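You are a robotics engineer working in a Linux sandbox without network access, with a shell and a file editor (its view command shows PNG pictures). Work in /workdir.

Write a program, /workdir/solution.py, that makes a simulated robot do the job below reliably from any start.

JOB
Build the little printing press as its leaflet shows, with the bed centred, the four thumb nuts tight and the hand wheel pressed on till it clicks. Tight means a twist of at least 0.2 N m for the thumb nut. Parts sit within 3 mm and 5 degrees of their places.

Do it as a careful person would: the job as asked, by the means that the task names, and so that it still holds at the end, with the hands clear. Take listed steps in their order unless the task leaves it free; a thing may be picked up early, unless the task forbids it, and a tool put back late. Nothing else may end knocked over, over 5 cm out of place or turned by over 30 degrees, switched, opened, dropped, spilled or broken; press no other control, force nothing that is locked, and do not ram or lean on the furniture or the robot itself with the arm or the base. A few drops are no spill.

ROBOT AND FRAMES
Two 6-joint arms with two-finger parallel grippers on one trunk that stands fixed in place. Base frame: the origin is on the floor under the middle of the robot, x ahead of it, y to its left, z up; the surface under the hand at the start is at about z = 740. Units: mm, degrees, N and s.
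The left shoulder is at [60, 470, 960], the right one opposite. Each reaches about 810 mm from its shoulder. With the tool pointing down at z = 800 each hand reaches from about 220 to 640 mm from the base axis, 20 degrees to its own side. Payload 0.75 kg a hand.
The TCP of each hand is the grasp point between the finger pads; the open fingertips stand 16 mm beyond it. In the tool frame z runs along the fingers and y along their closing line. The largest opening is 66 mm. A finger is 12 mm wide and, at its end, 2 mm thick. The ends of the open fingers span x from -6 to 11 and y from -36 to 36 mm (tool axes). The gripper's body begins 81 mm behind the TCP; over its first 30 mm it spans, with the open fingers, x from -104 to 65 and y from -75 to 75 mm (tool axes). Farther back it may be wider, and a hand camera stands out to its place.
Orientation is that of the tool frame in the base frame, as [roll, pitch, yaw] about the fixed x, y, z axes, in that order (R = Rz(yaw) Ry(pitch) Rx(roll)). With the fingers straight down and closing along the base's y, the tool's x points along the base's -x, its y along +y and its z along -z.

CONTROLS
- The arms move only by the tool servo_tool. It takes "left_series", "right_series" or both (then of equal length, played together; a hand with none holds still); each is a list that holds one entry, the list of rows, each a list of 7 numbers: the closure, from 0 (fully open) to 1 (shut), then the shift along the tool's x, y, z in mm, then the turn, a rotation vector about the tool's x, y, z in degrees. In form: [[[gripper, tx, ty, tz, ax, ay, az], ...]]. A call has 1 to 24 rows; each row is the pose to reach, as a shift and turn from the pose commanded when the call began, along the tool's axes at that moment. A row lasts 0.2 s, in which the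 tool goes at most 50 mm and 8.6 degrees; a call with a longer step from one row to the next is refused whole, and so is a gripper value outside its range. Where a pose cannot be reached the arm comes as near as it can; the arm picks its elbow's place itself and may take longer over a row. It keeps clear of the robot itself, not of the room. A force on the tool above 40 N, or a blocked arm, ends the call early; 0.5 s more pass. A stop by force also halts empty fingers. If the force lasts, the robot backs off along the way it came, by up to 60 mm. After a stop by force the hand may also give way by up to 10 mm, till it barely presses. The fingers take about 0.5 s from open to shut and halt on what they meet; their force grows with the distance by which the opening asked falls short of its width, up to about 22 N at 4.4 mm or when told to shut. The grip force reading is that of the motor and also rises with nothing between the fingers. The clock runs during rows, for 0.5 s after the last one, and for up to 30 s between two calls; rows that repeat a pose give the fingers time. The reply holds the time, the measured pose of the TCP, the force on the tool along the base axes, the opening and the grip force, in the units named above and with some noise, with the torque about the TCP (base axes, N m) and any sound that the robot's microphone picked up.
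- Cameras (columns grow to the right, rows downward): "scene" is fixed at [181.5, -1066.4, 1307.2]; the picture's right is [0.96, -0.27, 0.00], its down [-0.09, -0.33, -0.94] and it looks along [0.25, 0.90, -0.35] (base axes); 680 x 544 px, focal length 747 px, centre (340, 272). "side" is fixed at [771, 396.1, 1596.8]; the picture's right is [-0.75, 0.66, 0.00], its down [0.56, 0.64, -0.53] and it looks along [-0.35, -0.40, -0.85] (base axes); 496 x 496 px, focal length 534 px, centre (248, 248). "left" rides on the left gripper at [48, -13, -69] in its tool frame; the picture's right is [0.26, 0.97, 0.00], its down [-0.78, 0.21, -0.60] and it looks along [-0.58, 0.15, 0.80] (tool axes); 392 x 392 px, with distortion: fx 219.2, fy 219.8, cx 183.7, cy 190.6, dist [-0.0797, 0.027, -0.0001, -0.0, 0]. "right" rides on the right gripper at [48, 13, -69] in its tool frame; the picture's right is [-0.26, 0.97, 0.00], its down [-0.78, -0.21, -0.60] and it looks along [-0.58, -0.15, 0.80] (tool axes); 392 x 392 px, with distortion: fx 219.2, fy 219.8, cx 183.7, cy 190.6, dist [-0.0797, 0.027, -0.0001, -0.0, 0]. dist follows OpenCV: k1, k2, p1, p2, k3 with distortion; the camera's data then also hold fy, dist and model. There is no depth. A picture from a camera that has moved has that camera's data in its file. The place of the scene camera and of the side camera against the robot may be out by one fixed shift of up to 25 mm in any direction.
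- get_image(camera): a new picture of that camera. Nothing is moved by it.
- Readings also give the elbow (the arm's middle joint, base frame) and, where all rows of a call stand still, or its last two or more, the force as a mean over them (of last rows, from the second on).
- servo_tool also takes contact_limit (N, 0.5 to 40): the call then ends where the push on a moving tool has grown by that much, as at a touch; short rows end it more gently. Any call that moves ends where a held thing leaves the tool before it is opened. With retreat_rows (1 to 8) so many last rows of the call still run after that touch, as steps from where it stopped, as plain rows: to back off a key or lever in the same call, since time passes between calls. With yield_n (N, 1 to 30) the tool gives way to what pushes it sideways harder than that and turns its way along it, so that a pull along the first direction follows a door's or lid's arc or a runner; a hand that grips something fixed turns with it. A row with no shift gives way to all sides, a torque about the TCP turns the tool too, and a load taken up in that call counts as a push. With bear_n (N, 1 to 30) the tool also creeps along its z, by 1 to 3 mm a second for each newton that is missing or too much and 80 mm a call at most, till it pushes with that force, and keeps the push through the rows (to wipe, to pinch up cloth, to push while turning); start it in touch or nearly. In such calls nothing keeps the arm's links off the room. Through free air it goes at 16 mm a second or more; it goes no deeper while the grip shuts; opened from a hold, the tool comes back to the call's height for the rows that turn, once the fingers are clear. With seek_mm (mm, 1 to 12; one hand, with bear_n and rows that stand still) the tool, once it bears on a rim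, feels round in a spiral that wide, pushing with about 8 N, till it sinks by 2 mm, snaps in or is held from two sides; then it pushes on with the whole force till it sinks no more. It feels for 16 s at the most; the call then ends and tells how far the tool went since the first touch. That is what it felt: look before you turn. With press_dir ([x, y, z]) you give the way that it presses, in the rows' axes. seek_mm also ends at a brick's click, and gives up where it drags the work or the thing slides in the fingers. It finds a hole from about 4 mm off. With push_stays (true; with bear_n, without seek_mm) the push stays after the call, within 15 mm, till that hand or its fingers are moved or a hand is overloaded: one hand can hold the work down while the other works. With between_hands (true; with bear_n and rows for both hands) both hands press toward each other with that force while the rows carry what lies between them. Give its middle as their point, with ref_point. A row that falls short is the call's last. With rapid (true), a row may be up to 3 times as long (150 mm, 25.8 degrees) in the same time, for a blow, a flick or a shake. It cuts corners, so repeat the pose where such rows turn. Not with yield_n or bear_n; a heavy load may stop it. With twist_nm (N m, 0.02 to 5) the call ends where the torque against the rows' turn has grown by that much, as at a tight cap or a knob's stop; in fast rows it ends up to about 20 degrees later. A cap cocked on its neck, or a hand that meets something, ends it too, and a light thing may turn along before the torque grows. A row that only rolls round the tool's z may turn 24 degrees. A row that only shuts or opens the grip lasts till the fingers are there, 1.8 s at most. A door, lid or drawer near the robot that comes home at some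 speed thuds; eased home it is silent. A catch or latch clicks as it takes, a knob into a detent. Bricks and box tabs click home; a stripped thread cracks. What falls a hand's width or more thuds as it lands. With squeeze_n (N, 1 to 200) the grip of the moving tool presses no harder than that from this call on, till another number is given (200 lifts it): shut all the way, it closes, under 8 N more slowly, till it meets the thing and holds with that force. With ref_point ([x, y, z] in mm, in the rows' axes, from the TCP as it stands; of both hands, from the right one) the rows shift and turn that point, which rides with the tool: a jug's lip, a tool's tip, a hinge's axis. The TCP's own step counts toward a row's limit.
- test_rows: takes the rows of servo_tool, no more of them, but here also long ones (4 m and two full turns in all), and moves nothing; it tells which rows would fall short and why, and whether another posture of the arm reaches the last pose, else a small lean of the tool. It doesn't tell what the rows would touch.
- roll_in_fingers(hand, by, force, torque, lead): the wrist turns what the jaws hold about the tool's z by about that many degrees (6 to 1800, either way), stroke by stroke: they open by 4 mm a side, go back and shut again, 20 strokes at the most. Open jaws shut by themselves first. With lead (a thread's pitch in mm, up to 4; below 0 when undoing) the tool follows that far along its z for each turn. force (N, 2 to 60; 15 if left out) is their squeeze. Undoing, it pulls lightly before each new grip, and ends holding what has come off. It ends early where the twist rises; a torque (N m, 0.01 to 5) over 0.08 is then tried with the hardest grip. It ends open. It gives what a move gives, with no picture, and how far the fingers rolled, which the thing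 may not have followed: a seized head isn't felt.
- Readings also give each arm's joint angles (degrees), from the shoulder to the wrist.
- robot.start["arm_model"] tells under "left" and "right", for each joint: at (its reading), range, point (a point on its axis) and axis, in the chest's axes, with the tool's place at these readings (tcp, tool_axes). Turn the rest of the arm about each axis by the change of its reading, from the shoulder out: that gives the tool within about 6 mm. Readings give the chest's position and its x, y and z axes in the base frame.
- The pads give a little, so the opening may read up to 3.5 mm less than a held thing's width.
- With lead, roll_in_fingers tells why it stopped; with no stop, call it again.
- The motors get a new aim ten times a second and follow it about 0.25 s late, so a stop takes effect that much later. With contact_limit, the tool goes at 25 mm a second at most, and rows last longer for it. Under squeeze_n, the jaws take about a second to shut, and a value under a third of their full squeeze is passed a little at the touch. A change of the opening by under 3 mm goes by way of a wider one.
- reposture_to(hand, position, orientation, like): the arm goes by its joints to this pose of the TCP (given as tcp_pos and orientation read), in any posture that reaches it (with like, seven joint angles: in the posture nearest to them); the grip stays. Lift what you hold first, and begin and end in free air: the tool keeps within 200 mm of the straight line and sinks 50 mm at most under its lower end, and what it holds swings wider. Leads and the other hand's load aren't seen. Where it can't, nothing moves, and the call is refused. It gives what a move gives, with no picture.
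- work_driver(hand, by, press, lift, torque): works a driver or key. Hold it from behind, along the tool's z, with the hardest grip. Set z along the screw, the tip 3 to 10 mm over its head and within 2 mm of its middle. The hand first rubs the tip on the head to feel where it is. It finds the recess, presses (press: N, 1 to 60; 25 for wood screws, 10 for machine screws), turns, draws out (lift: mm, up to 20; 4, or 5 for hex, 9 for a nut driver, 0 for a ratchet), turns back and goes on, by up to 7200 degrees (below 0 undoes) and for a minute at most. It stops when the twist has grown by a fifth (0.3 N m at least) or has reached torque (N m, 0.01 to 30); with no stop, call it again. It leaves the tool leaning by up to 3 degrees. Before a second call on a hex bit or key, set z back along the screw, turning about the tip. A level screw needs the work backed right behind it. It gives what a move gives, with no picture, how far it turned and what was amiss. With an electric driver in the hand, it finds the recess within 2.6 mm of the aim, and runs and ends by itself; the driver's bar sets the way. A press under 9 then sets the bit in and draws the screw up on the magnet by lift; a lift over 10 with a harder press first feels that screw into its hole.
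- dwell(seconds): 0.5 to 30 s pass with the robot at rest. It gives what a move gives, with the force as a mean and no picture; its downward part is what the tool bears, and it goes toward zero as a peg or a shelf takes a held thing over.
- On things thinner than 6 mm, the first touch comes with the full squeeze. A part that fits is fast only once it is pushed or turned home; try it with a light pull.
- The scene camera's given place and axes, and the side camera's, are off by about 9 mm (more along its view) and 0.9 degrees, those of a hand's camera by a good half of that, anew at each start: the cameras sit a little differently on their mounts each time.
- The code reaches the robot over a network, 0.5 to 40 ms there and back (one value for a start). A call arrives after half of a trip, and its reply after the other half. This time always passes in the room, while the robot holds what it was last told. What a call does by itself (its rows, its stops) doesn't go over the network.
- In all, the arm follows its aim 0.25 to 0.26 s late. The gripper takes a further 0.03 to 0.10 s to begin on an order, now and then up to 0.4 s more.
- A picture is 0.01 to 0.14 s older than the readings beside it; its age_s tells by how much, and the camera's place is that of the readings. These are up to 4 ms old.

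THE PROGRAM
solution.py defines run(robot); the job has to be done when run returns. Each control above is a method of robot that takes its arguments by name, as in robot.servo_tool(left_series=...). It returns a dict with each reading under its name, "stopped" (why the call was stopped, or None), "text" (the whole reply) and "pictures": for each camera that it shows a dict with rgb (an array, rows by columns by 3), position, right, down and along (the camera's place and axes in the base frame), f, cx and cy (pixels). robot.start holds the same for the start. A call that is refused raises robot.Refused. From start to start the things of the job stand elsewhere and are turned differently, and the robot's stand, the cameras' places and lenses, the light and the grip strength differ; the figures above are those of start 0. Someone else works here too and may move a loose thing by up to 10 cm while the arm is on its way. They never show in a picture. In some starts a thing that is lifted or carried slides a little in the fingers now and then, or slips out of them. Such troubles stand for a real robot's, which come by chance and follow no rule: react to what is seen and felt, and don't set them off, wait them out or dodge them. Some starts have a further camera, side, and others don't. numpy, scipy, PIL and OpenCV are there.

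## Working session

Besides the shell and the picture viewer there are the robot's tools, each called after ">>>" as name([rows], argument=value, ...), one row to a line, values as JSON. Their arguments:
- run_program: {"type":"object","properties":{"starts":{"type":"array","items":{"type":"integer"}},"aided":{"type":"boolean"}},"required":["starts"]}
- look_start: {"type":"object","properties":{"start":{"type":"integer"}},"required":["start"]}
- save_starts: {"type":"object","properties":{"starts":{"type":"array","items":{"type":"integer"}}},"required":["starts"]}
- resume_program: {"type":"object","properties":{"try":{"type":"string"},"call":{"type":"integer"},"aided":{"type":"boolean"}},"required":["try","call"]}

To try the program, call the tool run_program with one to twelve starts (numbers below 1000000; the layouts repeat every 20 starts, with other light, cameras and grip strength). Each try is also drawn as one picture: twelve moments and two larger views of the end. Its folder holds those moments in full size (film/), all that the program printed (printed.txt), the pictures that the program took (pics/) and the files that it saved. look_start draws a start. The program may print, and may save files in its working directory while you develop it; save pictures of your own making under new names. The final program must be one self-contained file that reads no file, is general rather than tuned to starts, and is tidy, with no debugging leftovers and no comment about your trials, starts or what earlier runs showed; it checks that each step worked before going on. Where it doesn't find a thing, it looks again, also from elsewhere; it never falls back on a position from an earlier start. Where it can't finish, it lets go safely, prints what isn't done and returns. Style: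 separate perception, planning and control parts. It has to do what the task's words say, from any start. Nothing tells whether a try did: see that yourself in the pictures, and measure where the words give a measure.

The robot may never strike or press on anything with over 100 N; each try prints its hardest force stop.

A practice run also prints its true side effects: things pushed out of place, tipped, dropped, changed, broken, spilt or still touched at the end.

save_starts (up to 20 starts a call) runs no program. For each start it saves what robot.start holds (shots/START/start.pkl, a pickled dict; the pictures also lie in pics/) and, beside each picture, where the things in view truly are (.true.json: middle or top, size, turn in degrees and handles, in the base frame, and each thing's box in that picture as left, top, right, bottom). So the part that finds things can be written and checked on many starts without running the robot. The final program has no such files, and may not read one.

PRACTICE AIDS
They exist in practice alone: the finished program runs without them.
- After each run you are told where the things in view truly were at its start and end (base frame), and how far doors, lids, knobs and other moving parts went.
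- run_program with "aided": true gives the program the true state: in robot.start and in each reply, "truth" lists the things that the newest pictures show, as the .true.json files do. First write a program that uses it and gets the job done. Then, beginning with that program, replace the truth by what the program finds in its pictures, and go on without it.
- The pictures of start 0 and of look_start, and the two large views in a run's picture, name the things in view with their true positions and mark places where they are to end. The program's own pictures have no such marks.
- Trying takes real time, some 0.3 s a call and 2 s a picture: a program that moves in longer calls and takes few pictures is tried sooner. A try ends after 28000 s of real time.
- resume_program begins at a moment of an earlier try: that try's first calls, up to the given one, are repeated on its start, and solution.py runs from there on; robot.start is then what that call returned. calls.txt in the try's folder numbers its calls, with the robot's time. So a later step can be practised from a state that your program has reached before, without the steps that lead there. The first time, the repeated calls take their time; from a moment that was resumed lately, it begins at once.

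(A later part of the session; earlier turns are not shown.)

View /workdir/v/a.png

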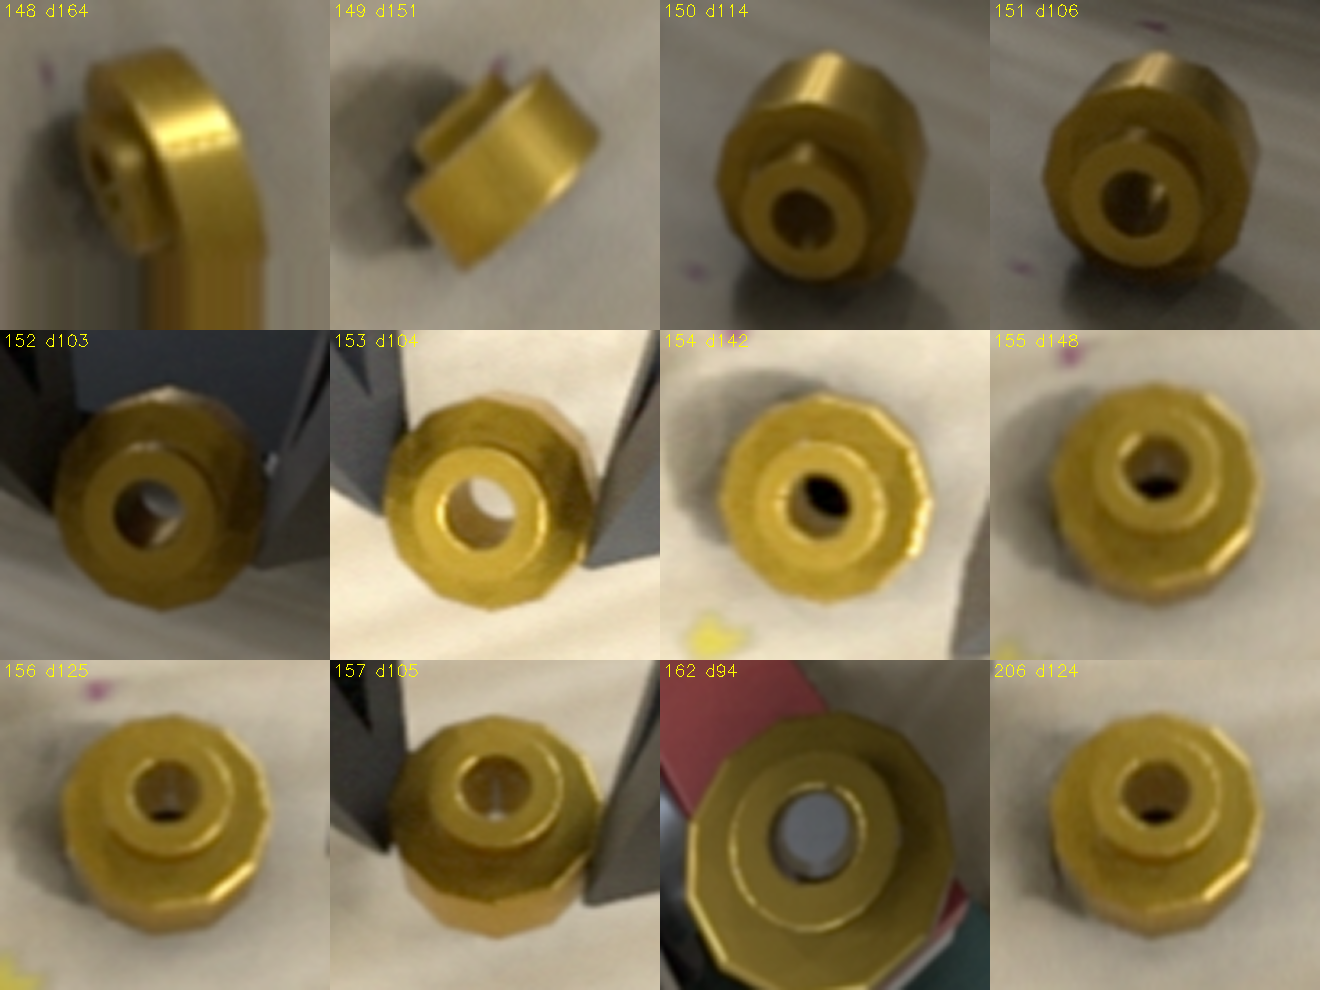

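```bash
cd /workdir && wc -l src/*.py && ls
```

```text
   435 src/a_core.py
   653 src/b_vision.py
   240 src/c_plan.py
   192 src/d_arm.py
   394 src/e_hand.py
   342 src/f_job.py
    78 src/y_rec.py
  2334 total
__pycache__
back.py
boxcal.py
bundle.py
dv.py
e_.py
ed.py
errm.py
ex_lib.py
fing.pkl
fing.py
fit0.py
fit1.py
fj.py
fj2.py
fj3.py
fs.py
g0.py
ix.py
lag.py
lag2.py
leaf.py
lib.py
lk.py
mk.sh
mock.py
mont.py
moves.pkl
p1.py
pics
plot.py
reg.py
runs
shots
show.py
solution.py
src
src_025
src_v1
st1.py
st2.py
start0
stats.py
stiff.py
t1.py
t2.py
t_settle.py
t_survey.py
tb.py
tc.py
tcl.py
te.py
tf.py
tj.py
tl.py
tm.py
tp.py
tq.py
tq2.py
tri.py
ts.py
ts2.py
tv.py
v
wheel.py
z.py
z2.py
```

```bash
cd /workdir && cat src/a_core.py
```

```text
"""Builds the little printing press with two arms and their hand cameras.

The file has four parts: geometry and the kit's drawings, perception (a filter that fits the drawings to
the pictures and calibrates the arms as it goes), planning (reach, clearance, free places) and control
(moves, grasps and the leaflet's steps). Lengths are in mm, angles in degrees, poses are 4 x 4 matrices.
"""
import collections
import functools
import itertools
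import re

import cv2
import numpy as np
from scipy.spatial import ConvexHull
from scipy.spatial.transform import Rotation

HANDS = ("left", "right")
TABLE = 740.0
RAD = np.pi / 180
AXES = np.eye(3)
X, Y, Z = AXES


class Trouble(Exception):
    """A step did not work out."""


class Missing(Trouble):
    """A part is nowhere to be seen."""


# ======================================================================================================
# Geometry
# ======================================================================================================

def rot(vector):
    return cv2.Rodrigues(np.asarray(vector, float) * RAD)[0]


def rotvec(matrix):
    return Rotation.from_matrix(matrix[:3, :3]).as_rotvec(degrees=True)


def pose(position=(0, 0, 0), axes=AXES):
    result = np.eye(4)
    result[:3, :3], result[:3, 3] = axes, position
    return result


def inverse(frame):
    return pose(-frame[:3, :3].T @ frame[:3, 3], frame[:3, :3].T)


def apply(frame, points):
    return np.asarray(points, float) @ frame[:3, :3].T + frame[:3, 3]


def nudged(frame, step):
    """The frame shifted and turned by a six-vector along its own axes."""
    return frame @ pose(step[:3], rot(step[3:]))


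def offset(start, end):
    """The six-vector that nudges start onto end."""
    between = inverse(start) @ end
    return np.r_[between[:3, 3], rotvec(between)]


def shifted(frame, shift):
    return pose(frame[:3, 3] + shift, frame[:3, :3])


def carried(inner):
    """Maps a small nudge of a frame to the nudge of a frame that rides in it at the pose inner."""
    back = inner[:3, :3].T
    result = np.zeros((6, 6))
    result[:3, :3] = result[3:, 3:] = back
    result[:3, 3:] = back @ np.cross(AXES, inner[:3, 3]).T * RAD
    return result


def unit(vectors):
    return vectors / (np.linalg.norm(vectors, axis=-1, keepdims=True) + 1e-12)


def heading(vector):
    return np.degrees(np.arctan2(vector[1], vector[0]))


def wrapped(angle, period=360):
    return (angle + period / 2) % period - period / 2


def read_pose(reply, hand):
    axes = Rotation.from_euler("xyz", reply[hand + "_orientation"], degrees=True).as_matrix()
    return pose(reply[hand + "_tcp_pos"], axes)


def downward(yaw=0.0, pitch=0.0, roll=0.0):
    """Tool axes with the fingers down; pitch swings their tips forward, away from the camera."""
    return rot(Z * yaw) @ rot(X * roll) @ rot(Y * -pitch) @ np.diag([-1.0, 1, -1])


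class Solid:
    """A convex body, kept as its corners and its face planes."""

    def __init__(self, corners):
        self.corners = np.array(corners, float)
        self.planes = np.unique(ConvexHull(self.corners).equations.round(6), axis=0)

    def distance(self, points):
        return (points @ self.planes[:, :3].T + self.planes[:, 3]).max(-1)

    def blocks(self, eye, points, margin):
        """Whether the body, grown by margin, stands between the eye and each point."""
        height = self.planes[:, :3] @ eye + self.planes[:, 3] - margin
        slope = (points - eye) @ self.planes[:, :3].T
        slope[np.abs(slope) < 1e-9] = 1e-9
        reach = -height / slope
        return np.where(slope < 0, reach, 0).max(1).clip(0) < np.where(slope > 0, reach, 1).min(1).clip(None, 1)


class Body:
    """Several solids, for quick clearance checks."""

    def __init__(self, solids):
        self.corners, self.planes = np.vstack([s.corners for s in solids]), np.vstack([s.planes for s in solids])
        self.firsts = np.cumsum([0] + [len(solid.planes) for solid in solids[:-1]])

    def distance(self, points):
        return np.maximum.reduceat(self.planes[:, :3] @ points.T + self.planes[:, 3:], self.firsts).min()


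def cuboid(low, high):
    return Solid(list(itertools.product(*zip(low, high))))


PALE = ("white", "cream")       # colours that show on top faces only: in shade they look like the table


class Shape:
    """A drawing of a thing: its solids, its sharp edges and its round sides, sampled every few mm."""

    def __init__(self, colour, step=2.5):
        self.colour, self.step, self.solids = colour, step, []
        self.spin = 0.0                    # how far lobes may be turned about y without that being of any account
        self.edges = np.zeros((0, 13))     # point, tangent, the two faces' normals, trust
        self.sides = np.zeros((0, 8))      # point on the axis, axis, radius, trust

    def line(self, start, end, face, other, trust=1.0):
        start, end = np.array(start, float), np.array(end, float)
        length = np.linalg.norm(end - start)
        along = (end - start) / length
        margin = min(1.5, length / 2)
        rows = [[*(start + s * along), *along, *face, *other, trust]
                for s in np.linspace(margin, length - margin, max(1, int(length / self.step)))]
        self.edges = np.vstack([self.edges, rows])

    def groove(self, level, half_width, radius):
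        """A half-round groove along x in the top or bottom face."""
        normal, angles = np.sign(level) * Z, np.linspace(0, np.pi, 10)[:, None]
        for side in (-1, 1):
            self.line((-half_width, side * radius, level), (half_width, side * radius, level), normal, normal, 0.8)
            arc = (side * half_width, 0, level) + radius * (np.cos(angles) * Y - np.sin(angles) * normal)
            for start, end in zip(arc[:-1], arc[1:]):
                self.line(start, end, side * X, side * X)

    def box(self, low, high, without=None):
        middle, half, first = np.add(low, high) / 2, np.subtract(high, low) / 2, len(self.edges)
        for i, a, b in itertools.product(range(3), (-1, 1), (-1, 1)):
            along, face, other = AXES[i], a * AXES[i - 1], b * AXES[i - 2]
            centre = middle + (face + other) * half
            self.line(centre - along * half, centre + along * half, face, other)
        if without:
            self.edges = self.edges[[i < first or not without(*e[:3]) for i, e in enumerate(self.edges)]]
        self.solids.append(cuboid(low, high))
        return self

    def ring(self, centre, axis, radius, face, rim, trust=1.0):
        """A circle on a face: the rim of a cylinder, or the mouth of a hole."""
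        count = max(14, int(8 * radius / self.step))
        spokes = self.spokes(axis, count)
        normal = np.tile(face * AXES[axis], (count, 1))
        self.edges = np.vstack([self.edges, np.c_[centre + radius * spokes, np.cross(AXES[axis], spokes), normal,
                                                  spokes if rim else normal, np.full(count, trust)]])
        return self

    def cylinder(self, centre, axis, radius, low, high, trust=1.0, rims=(1, 1)):
        centre, along = np.array(centre, float), AXES[axis]
        for share, level, face in zip(rims, (low, high), (-1, 1)):
            if share:
                self.ring(centre + level * along, axis, radius, face, True, trust * share)
        levels = np.linspace(low + 1.5, high - 1.5, max(1, int((high - low) / self.step)))
        self.sides = np.vstack([self.sides, [[*(centre + s * along), *along, radius, trust] for s in levels]])
        self.solids.append(Solid([centre + s * along + radius * u for s in (low, high) for u in self.spokes(axis, 16)]))
        return self

    @staticmethod
    def spokes(axis, count):
        angles = np.linspace(0, 2 * np.pi, count, endpoint=False)[:, None]
        return np.cos(angles) * AXES[axis - 2] + np.sin(angles) * AXES[axis - 1]

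    def body(self):
        return Body(self.solids)

    def skeleton(self):
        """Points spread over the surface, for clearance checks."""
        rounds = [self.sides[::2, :3] + self.sides[::2, 6:7] * np.cross(self.sides[::2, 3:6], s * u)
                  for u in AXES for s in (-1, 1)]
        return np.vstack([self.edges[::2, :3], *(solid.corners for solid in self.solids), *rounds])

    def outline(self, frame, up):
        """Rows of point, tangent, outward direction, trust and whether the colour may end there. The shape's frame
        and the way up are given in the axes of the camera that sees it."""
        e, eye, up = self.edges, inverse(frame)[:3, 3], up @ frame[:3, :3]
        view = unit(eye - e[:, :3])
        first, second = (e[:, 6:9] * view).sum(1), (e[:, 9:12] * view).sum(1)
        silhouette = np.minimum(first, second) < 0.025
        brim = (np.abs((e[:, 6:9] - e[:, 9:12]) @ up) > 0.9) & (self.colour in PALE)
        outward = e[:, 6:9] + e[:, 9:12]
        trust = e[:, 12] * np.where(outward @ up < -0.9, 0.4, 1)
        outward -= np.outer(outward @ up * (brim & ~silhouette), up)
        rows = [np.c_[e[:, :6], outward, trust, silhouette | brim][np.maximum(first, second) > 0.025]]
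        centre, axis, radius = self.sides[:, :3], self.sides[:, 3:6], self.sides[:, 6:7]
        view = eye - centre
        view -= axis * (view * axis).sum(1, keepdims=True)
        lean = np.minimum(radius / (np.linalg.norm(view, axis=1, keepdims=True) + 1e-9), 0.99)
        for sign in (-1, 1):
            normal = lean * unit(view) + sign * np.sqrt(1 - lean ** 2) * np.cross(axis, unit(view))
            rows.append(np.c_[centre + radius * normal, axis, normal, self.sides[:, 7], np.ones(len(centre))])
        return np.vstack(rows)


# ======================================================================================================
# The kit, as drawn in its leaflet, and the gripper
# ======================================================================================================

PLATE, THREAD_END, STUD_TOP, STUD_X, STUD_Y, REST_Y = 15.0, 105.0, 122.0, 60.0, 28.0, 58.0
STUDS = [(sx * STUD_X, sy * STUD_Y) for sx in (-1, 1) for sy in (-1, 1)]
AXLE_END, AXLE_COLLAR, HUB_FACE = 112.0, 98.0, 12.0


def draw_block(colour, height, grooves):
    top = height / 2
    shape = Shape(colour).box((-9.9, -39.9, -top), (9.9, 39.9, top), lambda x, y, z: abs(y) < 7.5 and np.sign(z) in grooves)
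    for y, face in itertools.product((-STUD_Y, STUD_Y), (-1, 1)):
        shape.ring((0, y, face * top), 2, 4.4, face, False, 1.5 if colour == "black" else 2.5)
    for face in grooves:
        shape.groove(face * top, 9.9, 5.6)
    return shape


def draw_rest():
    shape = Shape("grey").box((-9.9, -35.9, -23), (9.9, 35.9, 17), lambda x, y, z: z > 15 and abs(y) > 30)
    for side, (low, high) in ((-1, (-35.9, -32)), (1, (32, 35.9))):
        shape.box((-9.9, low, 17), (9.9, high, 23), lambda x, y, z: z < 17.1).ring((0, side * 20, -23), 2, 3.3, -1, False)
    return shape


def draw_nut():
    shape = Shape("yellow").cylinder((0, 0, 0), 2, 13.25, -6.1, 6.1)
    return shape.ring((0, 0, 6.5), 2, 3.9, 1, False).ring((0, 0, -6.5), 2, 3.9, -1, False)


def draw_base():
    shape = Shape("green", 4).box((-80, -80, 3), (80, 80, PLATE - 1.6))
    for x, y in STUDS:
        shape.cylinder((x, y, 0), 2, 3.95, PLATE, STUD_TOP - 1, 0.3, (0, 0))
    return shape


def draw_roller(colour, trust, long_end):
    shape = Shape(colour).cylinder((0, 0, 0), 1, 15.9, -29.8, 29.8, trust)
    shape.cylinder((0, 0, 0), 1, 9, -46.3, 46.3, 0.2).cylinder((0, 0, 0), 1, 5, -70.5, 70.5, 0.15, (1, not long_end))
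    if long_end:
        shape.cylinder((0, 0, 0), 1, 6, 73, AXLE_COLLAR, 0.15)
        shape.cylinder((0, 0, 0), 1, 4.5, AXLE_COLLAR, AXLE_END - 0.5, 0.15, (0, 1))
    return shape


def draw_wheel():
    shape = Shape("yellow").cylinder((0, 0, 0), 1, 27.1, -6, 6, 0.4, (0, 0))
    rim = Shape.spokes(1, 96) * (27 + np.cos(np.arange(96) * np.pi / 4))[:, None]
    for face, (start, end) in itertools.product((-Y, Y), zip(rim, np.roll(rim, -1, 0))):
        shape.line(start + 6 * face, end + 6 * face, face, unit(np.cross(end - start, Y)), 0.6)
    shape.spin = 9.0
    return shape.cylinder((0, 0, 0), 1, 10, -HUB_FACE, -6, 1, (1, 0)).ring((0, -HUB_FACE, 0), 1, 4.5, -1, False)


# Every loose part has its origin in its middle, z up and y along its length or axle.
SHAPES = {
    "base": draw_base(),
    "saddle": draw_block("black", 24, (1,)),
    "spacer": draw_block("white", 45, (-1, 1)),
    "clamp": draw_block("red", 22, (-1,)),
    "rest": draw_rest(),
    "bed": Shape("cream", 3).box((-29, -80, -5.6), (29, 80, 5.6)),
    "nut": draw_nut(),
    "black roller": draw_roller("black", 1, False),
    "silver roller": draw_roller("steel", 0.5, True),
    "wheel": draw_wheel(),
}
COUNTS = {"base": 1, "saddle": 2, "spacer": 2, "clamp": 2, "rest": 2, "bed": 1, "nut": 4,
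          "black roller": 1, "silver roller": 1, "wheel": 1}
STANDING = {"base": 0, "saddle": 12, "spacer": 22.5, "clamp": 11, "rest": 23, "bed": 5.6, "nut": 7,
            "black roller": 21.3, "silver roller": 21.3, "wheel": 33}
ROUND = ("black roller", "silver roller", "wheel")      # these start on stands
BLOCKS = ("saddle", "spacer", "clamp", "rest")

# The ways in which a part can lie on the table, as turns from upright; half a turn about z covers all of each.
ON_END, TURNED = X * 90, Z * 180
LIES = {kind: [] for kind in SHAPES} | dict.fromkeys(BLOCKS, [Y * 90, Y * -90, Y * 180, ON_END, -ON_END])
LIES |= {"spacer": [Y * 90, ON_END], "nut": [ON_END], "wheel": [TURNED, ON_END, -ON_END], "silver roller": [TURNED]}
LIES = {kind: [AXES] + [rot(turn) for turn in turns] for kind, turns in LIES.items()}


def resting_height(kind, axes):
    """The height of a part's middle when it lies on the table with these axes."""
    if axes[2, 2] > 0.9 and kind not in ROUND:
        return STANDING[kind]
    return 0.1 - (SHAPES[kind].body.corners @ axes[2]).min()


TIP = np.array([3.0, 0.0, 16.0])        # middle of the fingertips' ends, in the tool frame
OPENING = 66.0


@functools.lru_cache(64)
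def finger_solids(width):
    blade = [(x, y, z) for z, xs, ys in ((16, (-1.9, 8), (0, 1.8)), (-25, (-16.7, 16.2), (4.1, 19.7)),
                                         (-48, (-25, 21), (6.4, 25))) for x in xs for y in ys]
    knuckle = [(x, y, z) for z, xs in ((-40, (-23, 19)), (-52, (-28, 29)), (-64, (-28, 29)), (-85, (-24, 26)))
               for x in xs for y in (6, 25)]
    return [Solid((np.array(piece) + width / 2 * Y) * (1, side, 1)) for piece in (blade, knuckle) for side in (-1, 1)]


def finger_outline(width):
    """Points on the fingers' silhouettes, their tangents, and directions that lead off the finger."""
    lines = (((7.97, 1.74, 16), (16.2, 19.7, -25), (1, 0, 0), np.linspace(0.08, 0.95, 14)),
             ((7.97, 0, 16), (-1.9, 0, 16), (0, -1, 1), np.linspace(0.25, 0.75, 5)),
             ((-1.9, 0, 16), (-23.84, 6.09, -45), (-0.2, -1, 0), np.linspace(0.08, 0.95, 20)))
    rows = np.array([[*(np.add(a, s * np.subtract(b, a)) + width / 2 * Y), *unit(np.subtract(b, a)), *out, 1, 1]
                     for a, b, out, shares in lines for s in shares])
    return np.vstack([rows, rows * np.r_[np.tile((1, -1, 1), 3), 1, 1]])


class Linkage:
    """An arm's kinematics, with the errors by which the true arm differs from its readings."""

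    JOINTS = [0, 1, 3, 4, 5, 6]
    OFFSETS, SAG, SHOULDER, LENGTHS, PLAY, MOUNT = (slice(0, 6), slice(6, 9), slice(9, 15), slice(15, 17),
                                                    slice(17, 23), slice(23, 29))
    SPREAD = np.array([0.7, 0.7, 0.7, 1.5, 2.5, 2.5, 0.3, 0.3, 0.3, 3, 3, 3, 0.2, 0.2, 0, 1, 1,
                       0.04, 0.04, 0.05, 0.08, 0.08, 0.08, 5, 5, 5, 0.35, 0.35, 0.35])
    SIZE = len(SPREAD)

    def __init__(self, start, hand):
        model = start["arm_model"][hand]
        chest = pose(start["chest position"], np.array(start["chest axes"]).T)
        self.home = np.array(model["at"])[self.JOINTS]
        self.limits = np.array(model["range"])[self.JOINTS]
        self.points = apply(chest, np.array(model["point"])[self.JOINTS])
        self.axes = unit(np.array(model["axis"])[self.JOINTS]) @ chest[:3, :3].T
        self.tool = chest @ pose(model["tcp"], Rotation.from_matrix(np.array(model["tool_axes"]).T).as_matrix())
        self.shoulder = self.points[1]
        self.wrist = apply(inverse(self.tool), self.points[4])
        self.hand, self.errors = hand, np.zeros(self.SIZE)
        self.read(start)

    def read(self, reply):
        """Takes the joint angles, refined by the tool's finer reading, and the opening from a reply."""
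        self.angles = np.array(reply[self.hand + "_joint angles"])[self.JOINTS]
        self.width = reply[self.hand + "_gripper_width"]
        self.refine(read_pose(reply, self.hand))

    def refine(self, tool):
        angles = self.solve(tool, self.angles, true=False)
        if angles is not None:
            self.angles = angles

    def links(self, angles, errors=None):
        """The tool's pose, and the joints' points and axes."""
        frame, points, axes = np.eye(4), [], []
        if errors is not None:
            frame = nudged(pose(self.shoulder), errors[self.SHOULDER]) @ pose(-self.shoulder)
        for i, (point, axis, turn) in enumerate(zip(self.points, self.axes, angles - self.home)):
            if errors is not None and i in (2, 3):
                frame = frame @ pose(unit(point - self.points[i - 1]) * errors[self.LENGTHS][i - 2])
            points.append(frame[:3, :3] @ point + frame[:3, 3])
            axes.append(frame[:3, :3] @ axis)
            turned = rot(axis * turn)
            frame = frame @ pose(point - turned @ point, turned)
        return frame @ self.tool, np.array(points), np.array(axes)

    def true_tool(self, angles, errors=None):
        errors = self.errors if errors is None else errors
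        tool, points, axes = self.links(angles)
        bent = angles + errors[self.OFFSETS] + errors[self.PLAY]
        for sag, joint, arm, usual in zip(errors[self.SAG], (1, 2, 4), (500, 350, 200), (1, 1, 0)):
            lever = (points[4] + tool[:3, 3]) / 2 - points[joint]
            bent[joint] += sag * (2 * (lever[0] * axes[joint, 1] - lever[1] * axes[joint, 0]) / arm - 2 * usual)
        return self.links(bent, errors)[0]

    def jacobian(self, angles):
        """The tool's shift and turn, in base axes, for a degree of each joint."""
        tool, points, axes = self.links(angles)
        return np.vstack([np.cross(axes, tool[:3, 3] - points).T * RAD, axes.T])

    def solve(self, target, angles, true=True):
        """The joint readings near the given ones that bring the tool to the target, or None."""
        angles = np.array(angles, float)
        for _ in range(30):
            tool = self.true_tool(angles) if true else self.links(angles)[0]
            miss = np.r_[target[:3, 3] - tool[:3, 3], rotvec(target[:3, :3] @ tool[:3, :3].T)]
            if np.abs(miss).max() < 0.003:
                return angles
            step = np.linalg.lstsq(self.jacobian(angles), miss, rcond=1e-6)[0]
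            angles += step * min(1, 25 / np.abs(step).max())
            angles[2] = max(angles[2], 14)
        return None

    def stretch(self, tool):
        """How far the wrist is from the shoulder with the tool at this pose."""
        return np.linalg.norm(apply(tool, self.wrist) - self.shoulder)

    def sensitivity(self, angles):
        """The nudge of the true tool for a unit of each error."""
        tool = self.true_tool(angles)
        result = np.zeros((6, self.SIZE))
        for i in range(self.PLAY.start):
            result[:, i] = offset(tool, self.true_tool(angles, self.errors + 0.01 * np.eye(self.SIZE)[i])) / 0.01
        result[:, self.PLAY] = result[:, self.OFFSETS]
        return result
```

```bash
cd /workdir && sed -n 1,330p src/b_vision.py
```

```text
# ======================================================================================================
# Perception: one picture
# ======================================================================================================

# Colours against the table's, as means and spreads of log brightness, warmth (red against blue) and tint.
PALETTE = {
    "table": ((0, 0, 0), (0.14, 0.03, 0.014)),
    "shade": ((-0.5, 0.03, 0), (0.35, 0.05, 0.025)),
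    "cream": ((0.1, -0.01, -0.036), (0.18, 0.035, 0.014)),
    "white": ((0.42, -0.14, -0.027), (0.18, 0.045, 0.02)),
    "grey": ((-0.25, -0.22, -0.04), (0.26, 0.055, 0.025)),
    "black": ((-1.05, -0.19, -0.03), (0.36, 0.075, 0.04)),
    "brown": ((-0.72, -0.13, 0.075), (0.22, 0.055, 0.035)),
    "green": ((-0.6, -0.14, -0.4), (0.35, 0.08, 0.12)),
    "red": ((-0.55, -0.12, 0.82), (0.4, 0.09, 0.22)),
    "yellow": ((-0.5, 0.75, -0.14), (0.4, 0.22, 0.09)),
}
NEUTRAL = ("black", "grey", "steel", "white", "cream")
TONES = np.array([[1 / 3, 1 / 3, 1 / 3], [0, 1, -1], [1, -1.4, 0.4]], np.float32)
CONTRASTS = np.array([[1 / 3, 1 / 3, 1 / 3], [0, 0.8, -0.8], [1, -1.4, 0.4]], np.float32)


def blurred(image, sigma):
    return cv2.GaussianBlur(image, (0, 0), sigma)


def sample(image, places):
    places = places.astype(np.float32)
    return cv2.remap(image, places[..., 0], places[..., 1], cv2.INTER_LINEAR, borderMode=cv2.BORDER_REPLICATE)


def camera_pose(picture):
    axes = np.array([picture[name] for name in ("right", "down", "along")]).T
    return pose(picture["position"], Rotation.from_matrix(axes).as_matrix())


def coloured(rows, colour):
    """Which rows of an outline bound the colour. Those with little trust are on bare steel."""
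    return (rows[:, 10] > 0) & ((rows[:, 9] > 0.35) | (colour == "steel"))


class View:
    """A hand camera's picture, and the fitting of drawings to it. Poses here are in the camera's frame."""

    def __init__(self, picture):
        self.up = camera_pose(picture)[2, :3]
        self.rgb = picture["rgb"].astype(np.float32)
        self.size = self.rgb.shape[0]
        self.focal, self.centre = np.array([picture["f"], picture["fy"]]), np.array([picture["cx"], picture["cy"]])
        self.bend = picture["dist"][:2]
        self.contrasts = blurred(self.rgb, 0.7) @ CONTRASTS.T
        self.colours, self.ridges = {}, {}
        self.random = np.random.default_rng(0)

    def pixels(self, points):
        flat = points[..., :2] / np.maximum(points[..., 2:], 1)
        square = np.minimum((flat ** 2).sum(-1, keepdims=True), 3)
        return self.centre + self.focal * flat * (1 + square * (self.bend[0] + square * self.bend[1]))

    def rays(self, pixels):
        rays = np.concatenate([(pixels - self.centre) / self.focal, np.ones_like(pixels[..., :1])], -1)
        for _ in range(4):
            rays[..., :2] += (pixels - self.pixels(rays)) / self.focal
        return rays

    def ground(self, camera, level):
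        """Where the rays through every fourth pixel meet a level plane."""
        rays = self.rays(np.stack(np.meshgrid(*[np.arange(1.5, self.size, 4)] * 2), -1)) @ camera[:3, :3].T
        return camera[:3, 3] + rays * (camera[2, 3] - level) / np.maximum(-rays[..., 2:], 1e-3)

    def shows(self, points):
        pixels = self.pixels(points)
        return (points[:, 2] > 10) & (pixels > 4).all(1) & (pixels < (self.size - 5, self.size - 18)).all(1)

    def classify(self, table, history):
        """Works out how likely each pixel has each colour, given the grid's cells that should show bare table and
        the table's tones in this camera's earlier pictures."""
        tones = np.log(blurred(self.rgb, 1.0) + 8) @ TONES.T
        coarse = cv2.resize(tones, table.shape, interpolation=cv2.INTER_AREA)
        history.append(np.median(coarse[table] if table.sum() > 50 else coarse.reshape(-1, 3), 0))
        usual = local = np.median(history, 0)
        for spreads in ((0.5, 0.06, 0.025), (0.2, 0.05, 0.015)):
            weight = table * np.exp(-0.5 * (((coarse - local) / spreads) ** 2).sum(-1))
            local = (blurred(coarse * weight[..., None], 9) + 0.003 * usual) / (blurred(weight, 9)[..., None] + 0.003)
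        self.tones = tones - cv2.resize(local.astype(np.float32), tones.shape[:2])
        odds = {name: (1 + (((self.tones - np.float32(mean)) / np.float32(spread)) ** 2).sum(-1) / 8) ** -5.5
                / np.float32(np.prod(spread)) for name, (mean, spread) in PALETTE.items()}
        total = sum(odds.values()) + 0.05
        self.colours = {(name, 0): value / total for name, value in odds.items()}
        self.colours["steel", 0] = self.colours["white", 0] + self.colours["grey", 0]
        self.colours["dark", 0] = np.maximum(-self.tones[..., 0] / 0.9, -self.tones[..., 1] / 0.16).clip(0, 1)

    def colour(self, name, blur):
        if (name, blur) not in self.colours:
            self.colours[name, blur] = blurred(self.colours[name, 0], blur)
        return self.colours[name, blur]

    def trace(self, rows, frame):
        """Each outline point's pixel, outward normal, length per mm, and motion for a nudge of the frame."""
        points = apply(frame, rows[:, :3])
        pixels = self.pixels(points)
        slopes = np.stack([(self.pixels(points + 0.01 * axis) - pixels) * 100 for axis in frame[:3, :3].T], -1)
        along, outward = np.einsum("nij,nj->ni", slopes, rows[:, 3:6]), np.einsum("nij,nj->ni", slopes, rows[:, 6:9])
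        normals = unit(along)[:, ::-1] * (1, -1)
        normals *= np.where((normals * outward).sum(1, keepdims=True) < 0, -1, 1)
        motion = np.concatenate([slopes, np.cross(rows[:, None, :3], slopes) * RAD], -1)
        return pixels, normals, np.linalg.norm(along, axis=1), motion

    def match(self, colour, pixels, normals, weights, blur):
        """How well outlines (one in each row of pixels) have the colour inside and not outside, up to 1."""
        image, depth = self.colour(colour, blur), (0.8 + blur) * normals
        return (sample(image, pixels - depth) - sample(image, pixels + depth)).clip(-1, 1) @ (weights / weights.sum())

    def creases(self, blur):
        """How near each pixel is to a clear edge, for six directions across it: six pictures, one under the other."""
        if blur not in self.ridges:
            if blur == 1:
                slopes = [cv2.Sobel(self.contrasts, -1, dx, 1 - dx) / (4 * self.contrasts[..., :1] + 60) for dx in (1, 0)]
                sizes = [np.linalg.norm(np.cos(a) * slopes[0] + np.sin(a) * slopes[1], axis=2)
                         for a in np.float32(np.arange(6) * np.pi / 6)]
                tops = cv2.dilate(np.max(sizes, 0), np.ones((5, 5)))
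                self.ridges[1] = np.vstack([size ** 2 / (size ** 2 + 0.5 * tops ** 2 + 0.05 ** 2) * 1.5 for size in sizes])
            else:
                self.ridges[blur] = blurred(self.creases(1), 0.8 * blur) * blur ** 0.6
        return self.ridges[blur]

    def agreement(self, rows, colour, pixels, normals, lengths, blur):
        """How well outlines (one in each row of pixels) lie on edges and round their colour."""
        weights, rim = lengths * rows[:, 9], coloured(rows, colour)
        score = self.match(colour, pixels[:, rim], normals[rim], weights[rim], blur) if rim.any() else 0
        if blur <= 4:
            sheets = np.round(np.arctan2(normals[:, 1], normals[:, 0]) * 6 / np.pi) % 6
            places = pixels.clip(0, self.size - 1) + np.outer(sheets, (0, self.size))
            score = 0.15 * blur * score + sample(self.creases(blur), places) @ (weights / weights.sum())
        return score

    def search(self, rows, colour, frame, cov):
        """The nudge, among those that cov allows, that lays the outline best on the picture."""
        rows = rows[::len(rows) // 130 + 1]
        if len(rows) < 10:
            return np.zeros(6)
        pixels, normals, lengths, motion = self.trace(rows, frame)
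        values, vectors = np.linalg.eigh(cov)
        root = vectors * np.sqrt(values.clip(0))
        _, sizes, ways = np.linalg.svd(motion.reshape(-1, 6) @ root / np.sqrt(len(rows)), full_matrices=False)
        root, sizes = root @ ways[sizes > 0.5].T, sizes[sizes > 0.5]
        best = np.zeros((1, len(sizes)))
        for blur, stride in ((8, 12), (4, 6), (2, 3), (2, 2), (1, 1.5), (1, 0.7)):
            if len(sizes) and stride < max(sizes[0] * 1.3, 1):
                spread = np.minimum(1.3, (1e3 if len(best) == 1 else stride) / sizes)
                count = min(200 * len(sizes), 700) // len(best)
                draws = np.repeat(best, count, 0) + self.random.normal(size=(count * len(best), len(sizes))) * spread
                draws = np.vstack([np.zeros(len(sizes)), best, draws])
                moved = pixels + (draws @ (motion @ root).reshape(-1, len(sizes)).T).reshape(len(draws), -1, 2)
                score = self.agreement(rows, colour, moved, normals, lengths, blur) - 0.003 * (draws ** 2).sum(1)
                best = draws[np.argsort(-score)[:8]]
        return root @ best[0]

    def edges(self, pixels, normals, reach):
        """How far along each normal the nearest clear edge lies, and its contrast."""
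        steps = np.arange(-reach - 1, reach + 1.01, 0.5)
        places = pixels[:, None] + steps[:, None] * normals[:, None]
        profile = sum(sample(self.contrasts, places + k * normals[:, None, ::-1] * (1, -1)) for k in (-1, 0, 1)) / 3
        slope, steps = np.linalg.norm(profile[:, 2:] - profile[:, :-2], axis=2), steps[2:-2]
        before, here, after = slope[:, :-2], slope[:, 1:-1], slope[:, 2:]
        peaks = here * (here >= before) * (here > after)
        chosen = np.arange(len(pixels)), np.argmax(peaks * np.exp(-0.5 * (steps / reach) ** 2), 1)
        fine = 0.25 * (before - after)[chosen] / np.minimum((before - 2 * here + after)[chosen], -1e-6)
        return steps[chosen[1]] + fine.clip(-0.5, 0.5), peaks[chosen] / (profile[..., 0].mean(1) + 15)

    def bears_out(self, rows, frame):
        """How much of these lines the picture shows, less what it does not."""
        if not len(rows):
            return 0.0
        pixels, normals, lengths, _ = self.trace(rows, frame)
        gaps, contrast = self.edges(pixels, normals, 2)
        return rows[:, 9] * np.minimum(0.6 * lengths, 1.5) @ np.where((np.abs(gaps) < 1.1) & (contrast > 0.025), 1, -1)

    def fit(self, visible, colour, frame, cov, spacing=2.5):
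        """Fits the outline that visible(frame) gives, starting from the frame and within cov."""
        rows, _ = visible(frame)
        step = self.search(rows, colour, frame, cov)
        rows, share = visible(nudged(frame, step))
        if np.linalg.norm(step[3:]) > 4:
            step += self.search(rows, colour, nudged(frame, step), cov / 4)
            rows, share = visible(nudged(frame, step))
        if len(rows) < 12:
            return None
        faint = 0.012 if colour == "cream" else 0.025
        for reach in (4, 3, 2.5, 2, 2):
            pixels, normals, lengths, motion = self.trace(rows, nudged(frame, step))
            gaps, contrast = self.edges(pixels, normals, reach)
            slopes = np.einsum("ni,nij->nj", normals, motion)
            worth = rows[:, 9] * np.minimum(lengths * spacing / 4, 1.5)
            weights = worth * (contrast / faint / 4 - 0.2).clip(0, 1) / (1 + (gaps * 4 / reach) ** 2) / 0.35 ** 2
            info, pull = slopes.T @ (slopes * weights[:, None]), slopes.T @ (weights * (gaps + slopes @ step))
            step = cov @ np.linalg.solve(np.eye(6) + info @ cov, pull)
        rim, found = worth * rows[:, 10] + 1e-9, (np.abs(gaps) < 1.1) & (contrast > faint)
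        likeness = max(self.match(colour, pixels[None], normals, rim * coloured(rows, colour) + 1e-9, blur)[0] for blur in (1, 2))
        endwise = rim * slopes[:, 1] ** 2 / (motion[:, :, 1] ** 2).sum(1)       # long edges alone fit anywhere along y
        support = min(rim @ found / rim.sum(), endwise @ found / endwise.sum() + 0.3 if endwise.sum() > 3 else 1)
        if colour == "steel":       # it mirrors what is about it, so a clear outline has to do
            likeness = max(1.3 * likeness, support - 0.5)
        elif rim.sum() > 35:        # light and shade can belie a colour, but not a long, clear outline
            likeness = max(likeness, support - 0.63)
        bias = 0.08 + 0.0008 * np.linalg.norm(apply(frame, rows[:, :3].mean(0)))
        radius = max(rows[:, :3].std(0).max() * 1.7, 8)
        temper = np.eye(6) + info * np.repeat([bias, bias / radius / RAD], 3) ** 2
        return Fit(nudged(frame, step), np.linalg.solve(temper, info), np.linalg.solve(temper, pull - info @ step),
                   support, likeness, share, 4 * rim.sum(), worth @ (2 * found - 1))


class Fit(collections.namedtuple("Fit", "frame info rest support likeness share length merit")):
    """A fitted outline: info and rest are the normal equations for a further nudge of its frame. Support is the
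    part of it that lies on edges, likeness how well its colour ends there, share how much shows (length pixels),
    and merit what the picture confirms of all its lines, less what it does not."""

    def pull(self, expected):
        return self.rest + self.info @ offset(expected, self.frame)

    def unspun(self, expected):
        """The fit without what it says of the turn about y."""
        share = self.info[4] / (self.info[4, 4] + 1e-9)
        return self._replace(frame=self.frame @ pose(axes=rot(Y * -offset(expected, self.frame)[4])),
                             info=self.info - np.outer(share, self.info[4]), rest=self.rest - share * self.rest[4])

    def convincing(self, margin=0.0):
        return self.support > 0.58 + margin * (1.4 - 1.5 * self.likeness) and self.likeness > 0.2 + margin / 2


# ======================================================================================================
# Perception: the scene
# ======================================================================================================

WORK_LOW, WORK_HIGH = np.array([150.0, -370]), np.array([715.0, 520])
ORDER = ("base", "clamp", "spacer", "saddle", "rest", "wheel", "black roller", "nut", "bed", "silver roller")


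def spreads(*values):
    return np.diag(np.square(values, dtype=float))


def outer_spreads(frame, *values):
    """Spreads along and about the axes in which a frame is given, as the covariance of its own nudge."""
    turn = carried(pose(axes=frame[:3, :3]))
    return turn @ spreads(*values) @ turn.T


def on_table(places, beyond=0):
    return (places[..., :2] > WORK_LOW - beyond).all(-1) & (places[..., :2] < WORK_HIGH + beyond).all(-1)


class Thing:
    """A part, with its pose in whatever holds it: the table (None), the base, or a hand (by its name)."""

    def __init__(self, kind, slot):
        self.kind, self.shape, self.slot = kind, SHAPES[kind], slot
        self.holder, self.local = None, np.eye(4)
        self.fit = None         # in the newest picture
        self.lost = False
        self.grasp = None       # by which it was last taken
        self.unseen = 0         # in how many pictures running it did not show as it is held
        self.faith = None       # how well pictures bear out which way up it is, once that has been in doubt

    def __repr__(self):
        return self.kind


class Scene:
    """A Kalman filter over the poses of all things and the errors of both arms."""

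    def __init__(self, start):
        self.linkages = {hand: Linkage(start, hand) for hand in HANDS}
        self.slots = {hand: np.arange(Linkage.SIZE) + i * Linkage.SIZE for i, hand in enumerate(HANDS)}
        self.mounts, self.looked, self.bends = {}, {}, {}
        for hand in HANDS:
            self.mounts[hand] = inverse(read_pose(start, hand)) @ camera_pose(start["pictures"][hand])
            self.looked[hand] = self.linkages[hand].angles
        self.cov = spreads(*np.tile(Linkage.SPREAD, 2))
        self.things, self.stands = [], []
        self.sought = None      # the kind that is being searched for
        self.hints = []         # scores, kinds and places at which a closer look may pay
        self.finger_looks = dict.fromkeys(HANDS, 0)
        self.table_tones = {hand: [] for hand in HANDS}

    def find(self, kind):
        return [thing for thing in self.things if thing.kind == kind]

    def present(self, besides=None):
        """The things whose place is known."""
        return [thing for thing in self.things if not (thing is besides or thing.lost or getattr(thing.holder, "lost", False))]

    def on_stand(self, frame):
        return any(np.linalg.norm(frame[:2, 3] - stand[:2]) < 45 for stand in self.stands)

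    def riders(self, holder):
        return [thing for thing in self.things if thing.holder is holder]

    def frame(self, item):
        """Where a thing, a hand's tool or the room (None) is."""
        if item is None:
            return np.eye(4)
        if item in HANDS:
            return self.linkages[item].true_tool(self.linkages[item].angles)
        return self.frame(item.holder) @ item.local

    def mount(self, hand):
        return nudged(self.mounts[hand], self.linkages[hand].errors[Linkage.MOUNT])

    def camera(self, hand):
        return self.frame(hand) @ self.mount(hand)

    def gain(self, item):
        """The nudge of an item's frame for a change of the filter's state."""
        gain = np.zeros((6, len(self.cov)))
        if item in HANDS:
            if item not in self.bends or self.bends[item][0] is not self.linkages[item].angles:
                self.bends[item] = self.linkages[item].angles, self.linkages[item].sensitivity(self.linkages[item].angles)
            gain[:, self.slots[item]] = self.bends[item][1]
        elif item is not None:
            gain = carried(item.local) @ self.gain(item.holder)
            gain[:, item.slot] += np.eye(6)
        return gain

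    def camera_gain(self, hand, seen):
        """The nudge of a frame that rides with the camera at the pose seen."""
        gain = carried(self.mount(hand)) @ self.gain(hand)
        gain[:, self.slots[hand][Linkage.MOUNT]] += np.eye(6)
```

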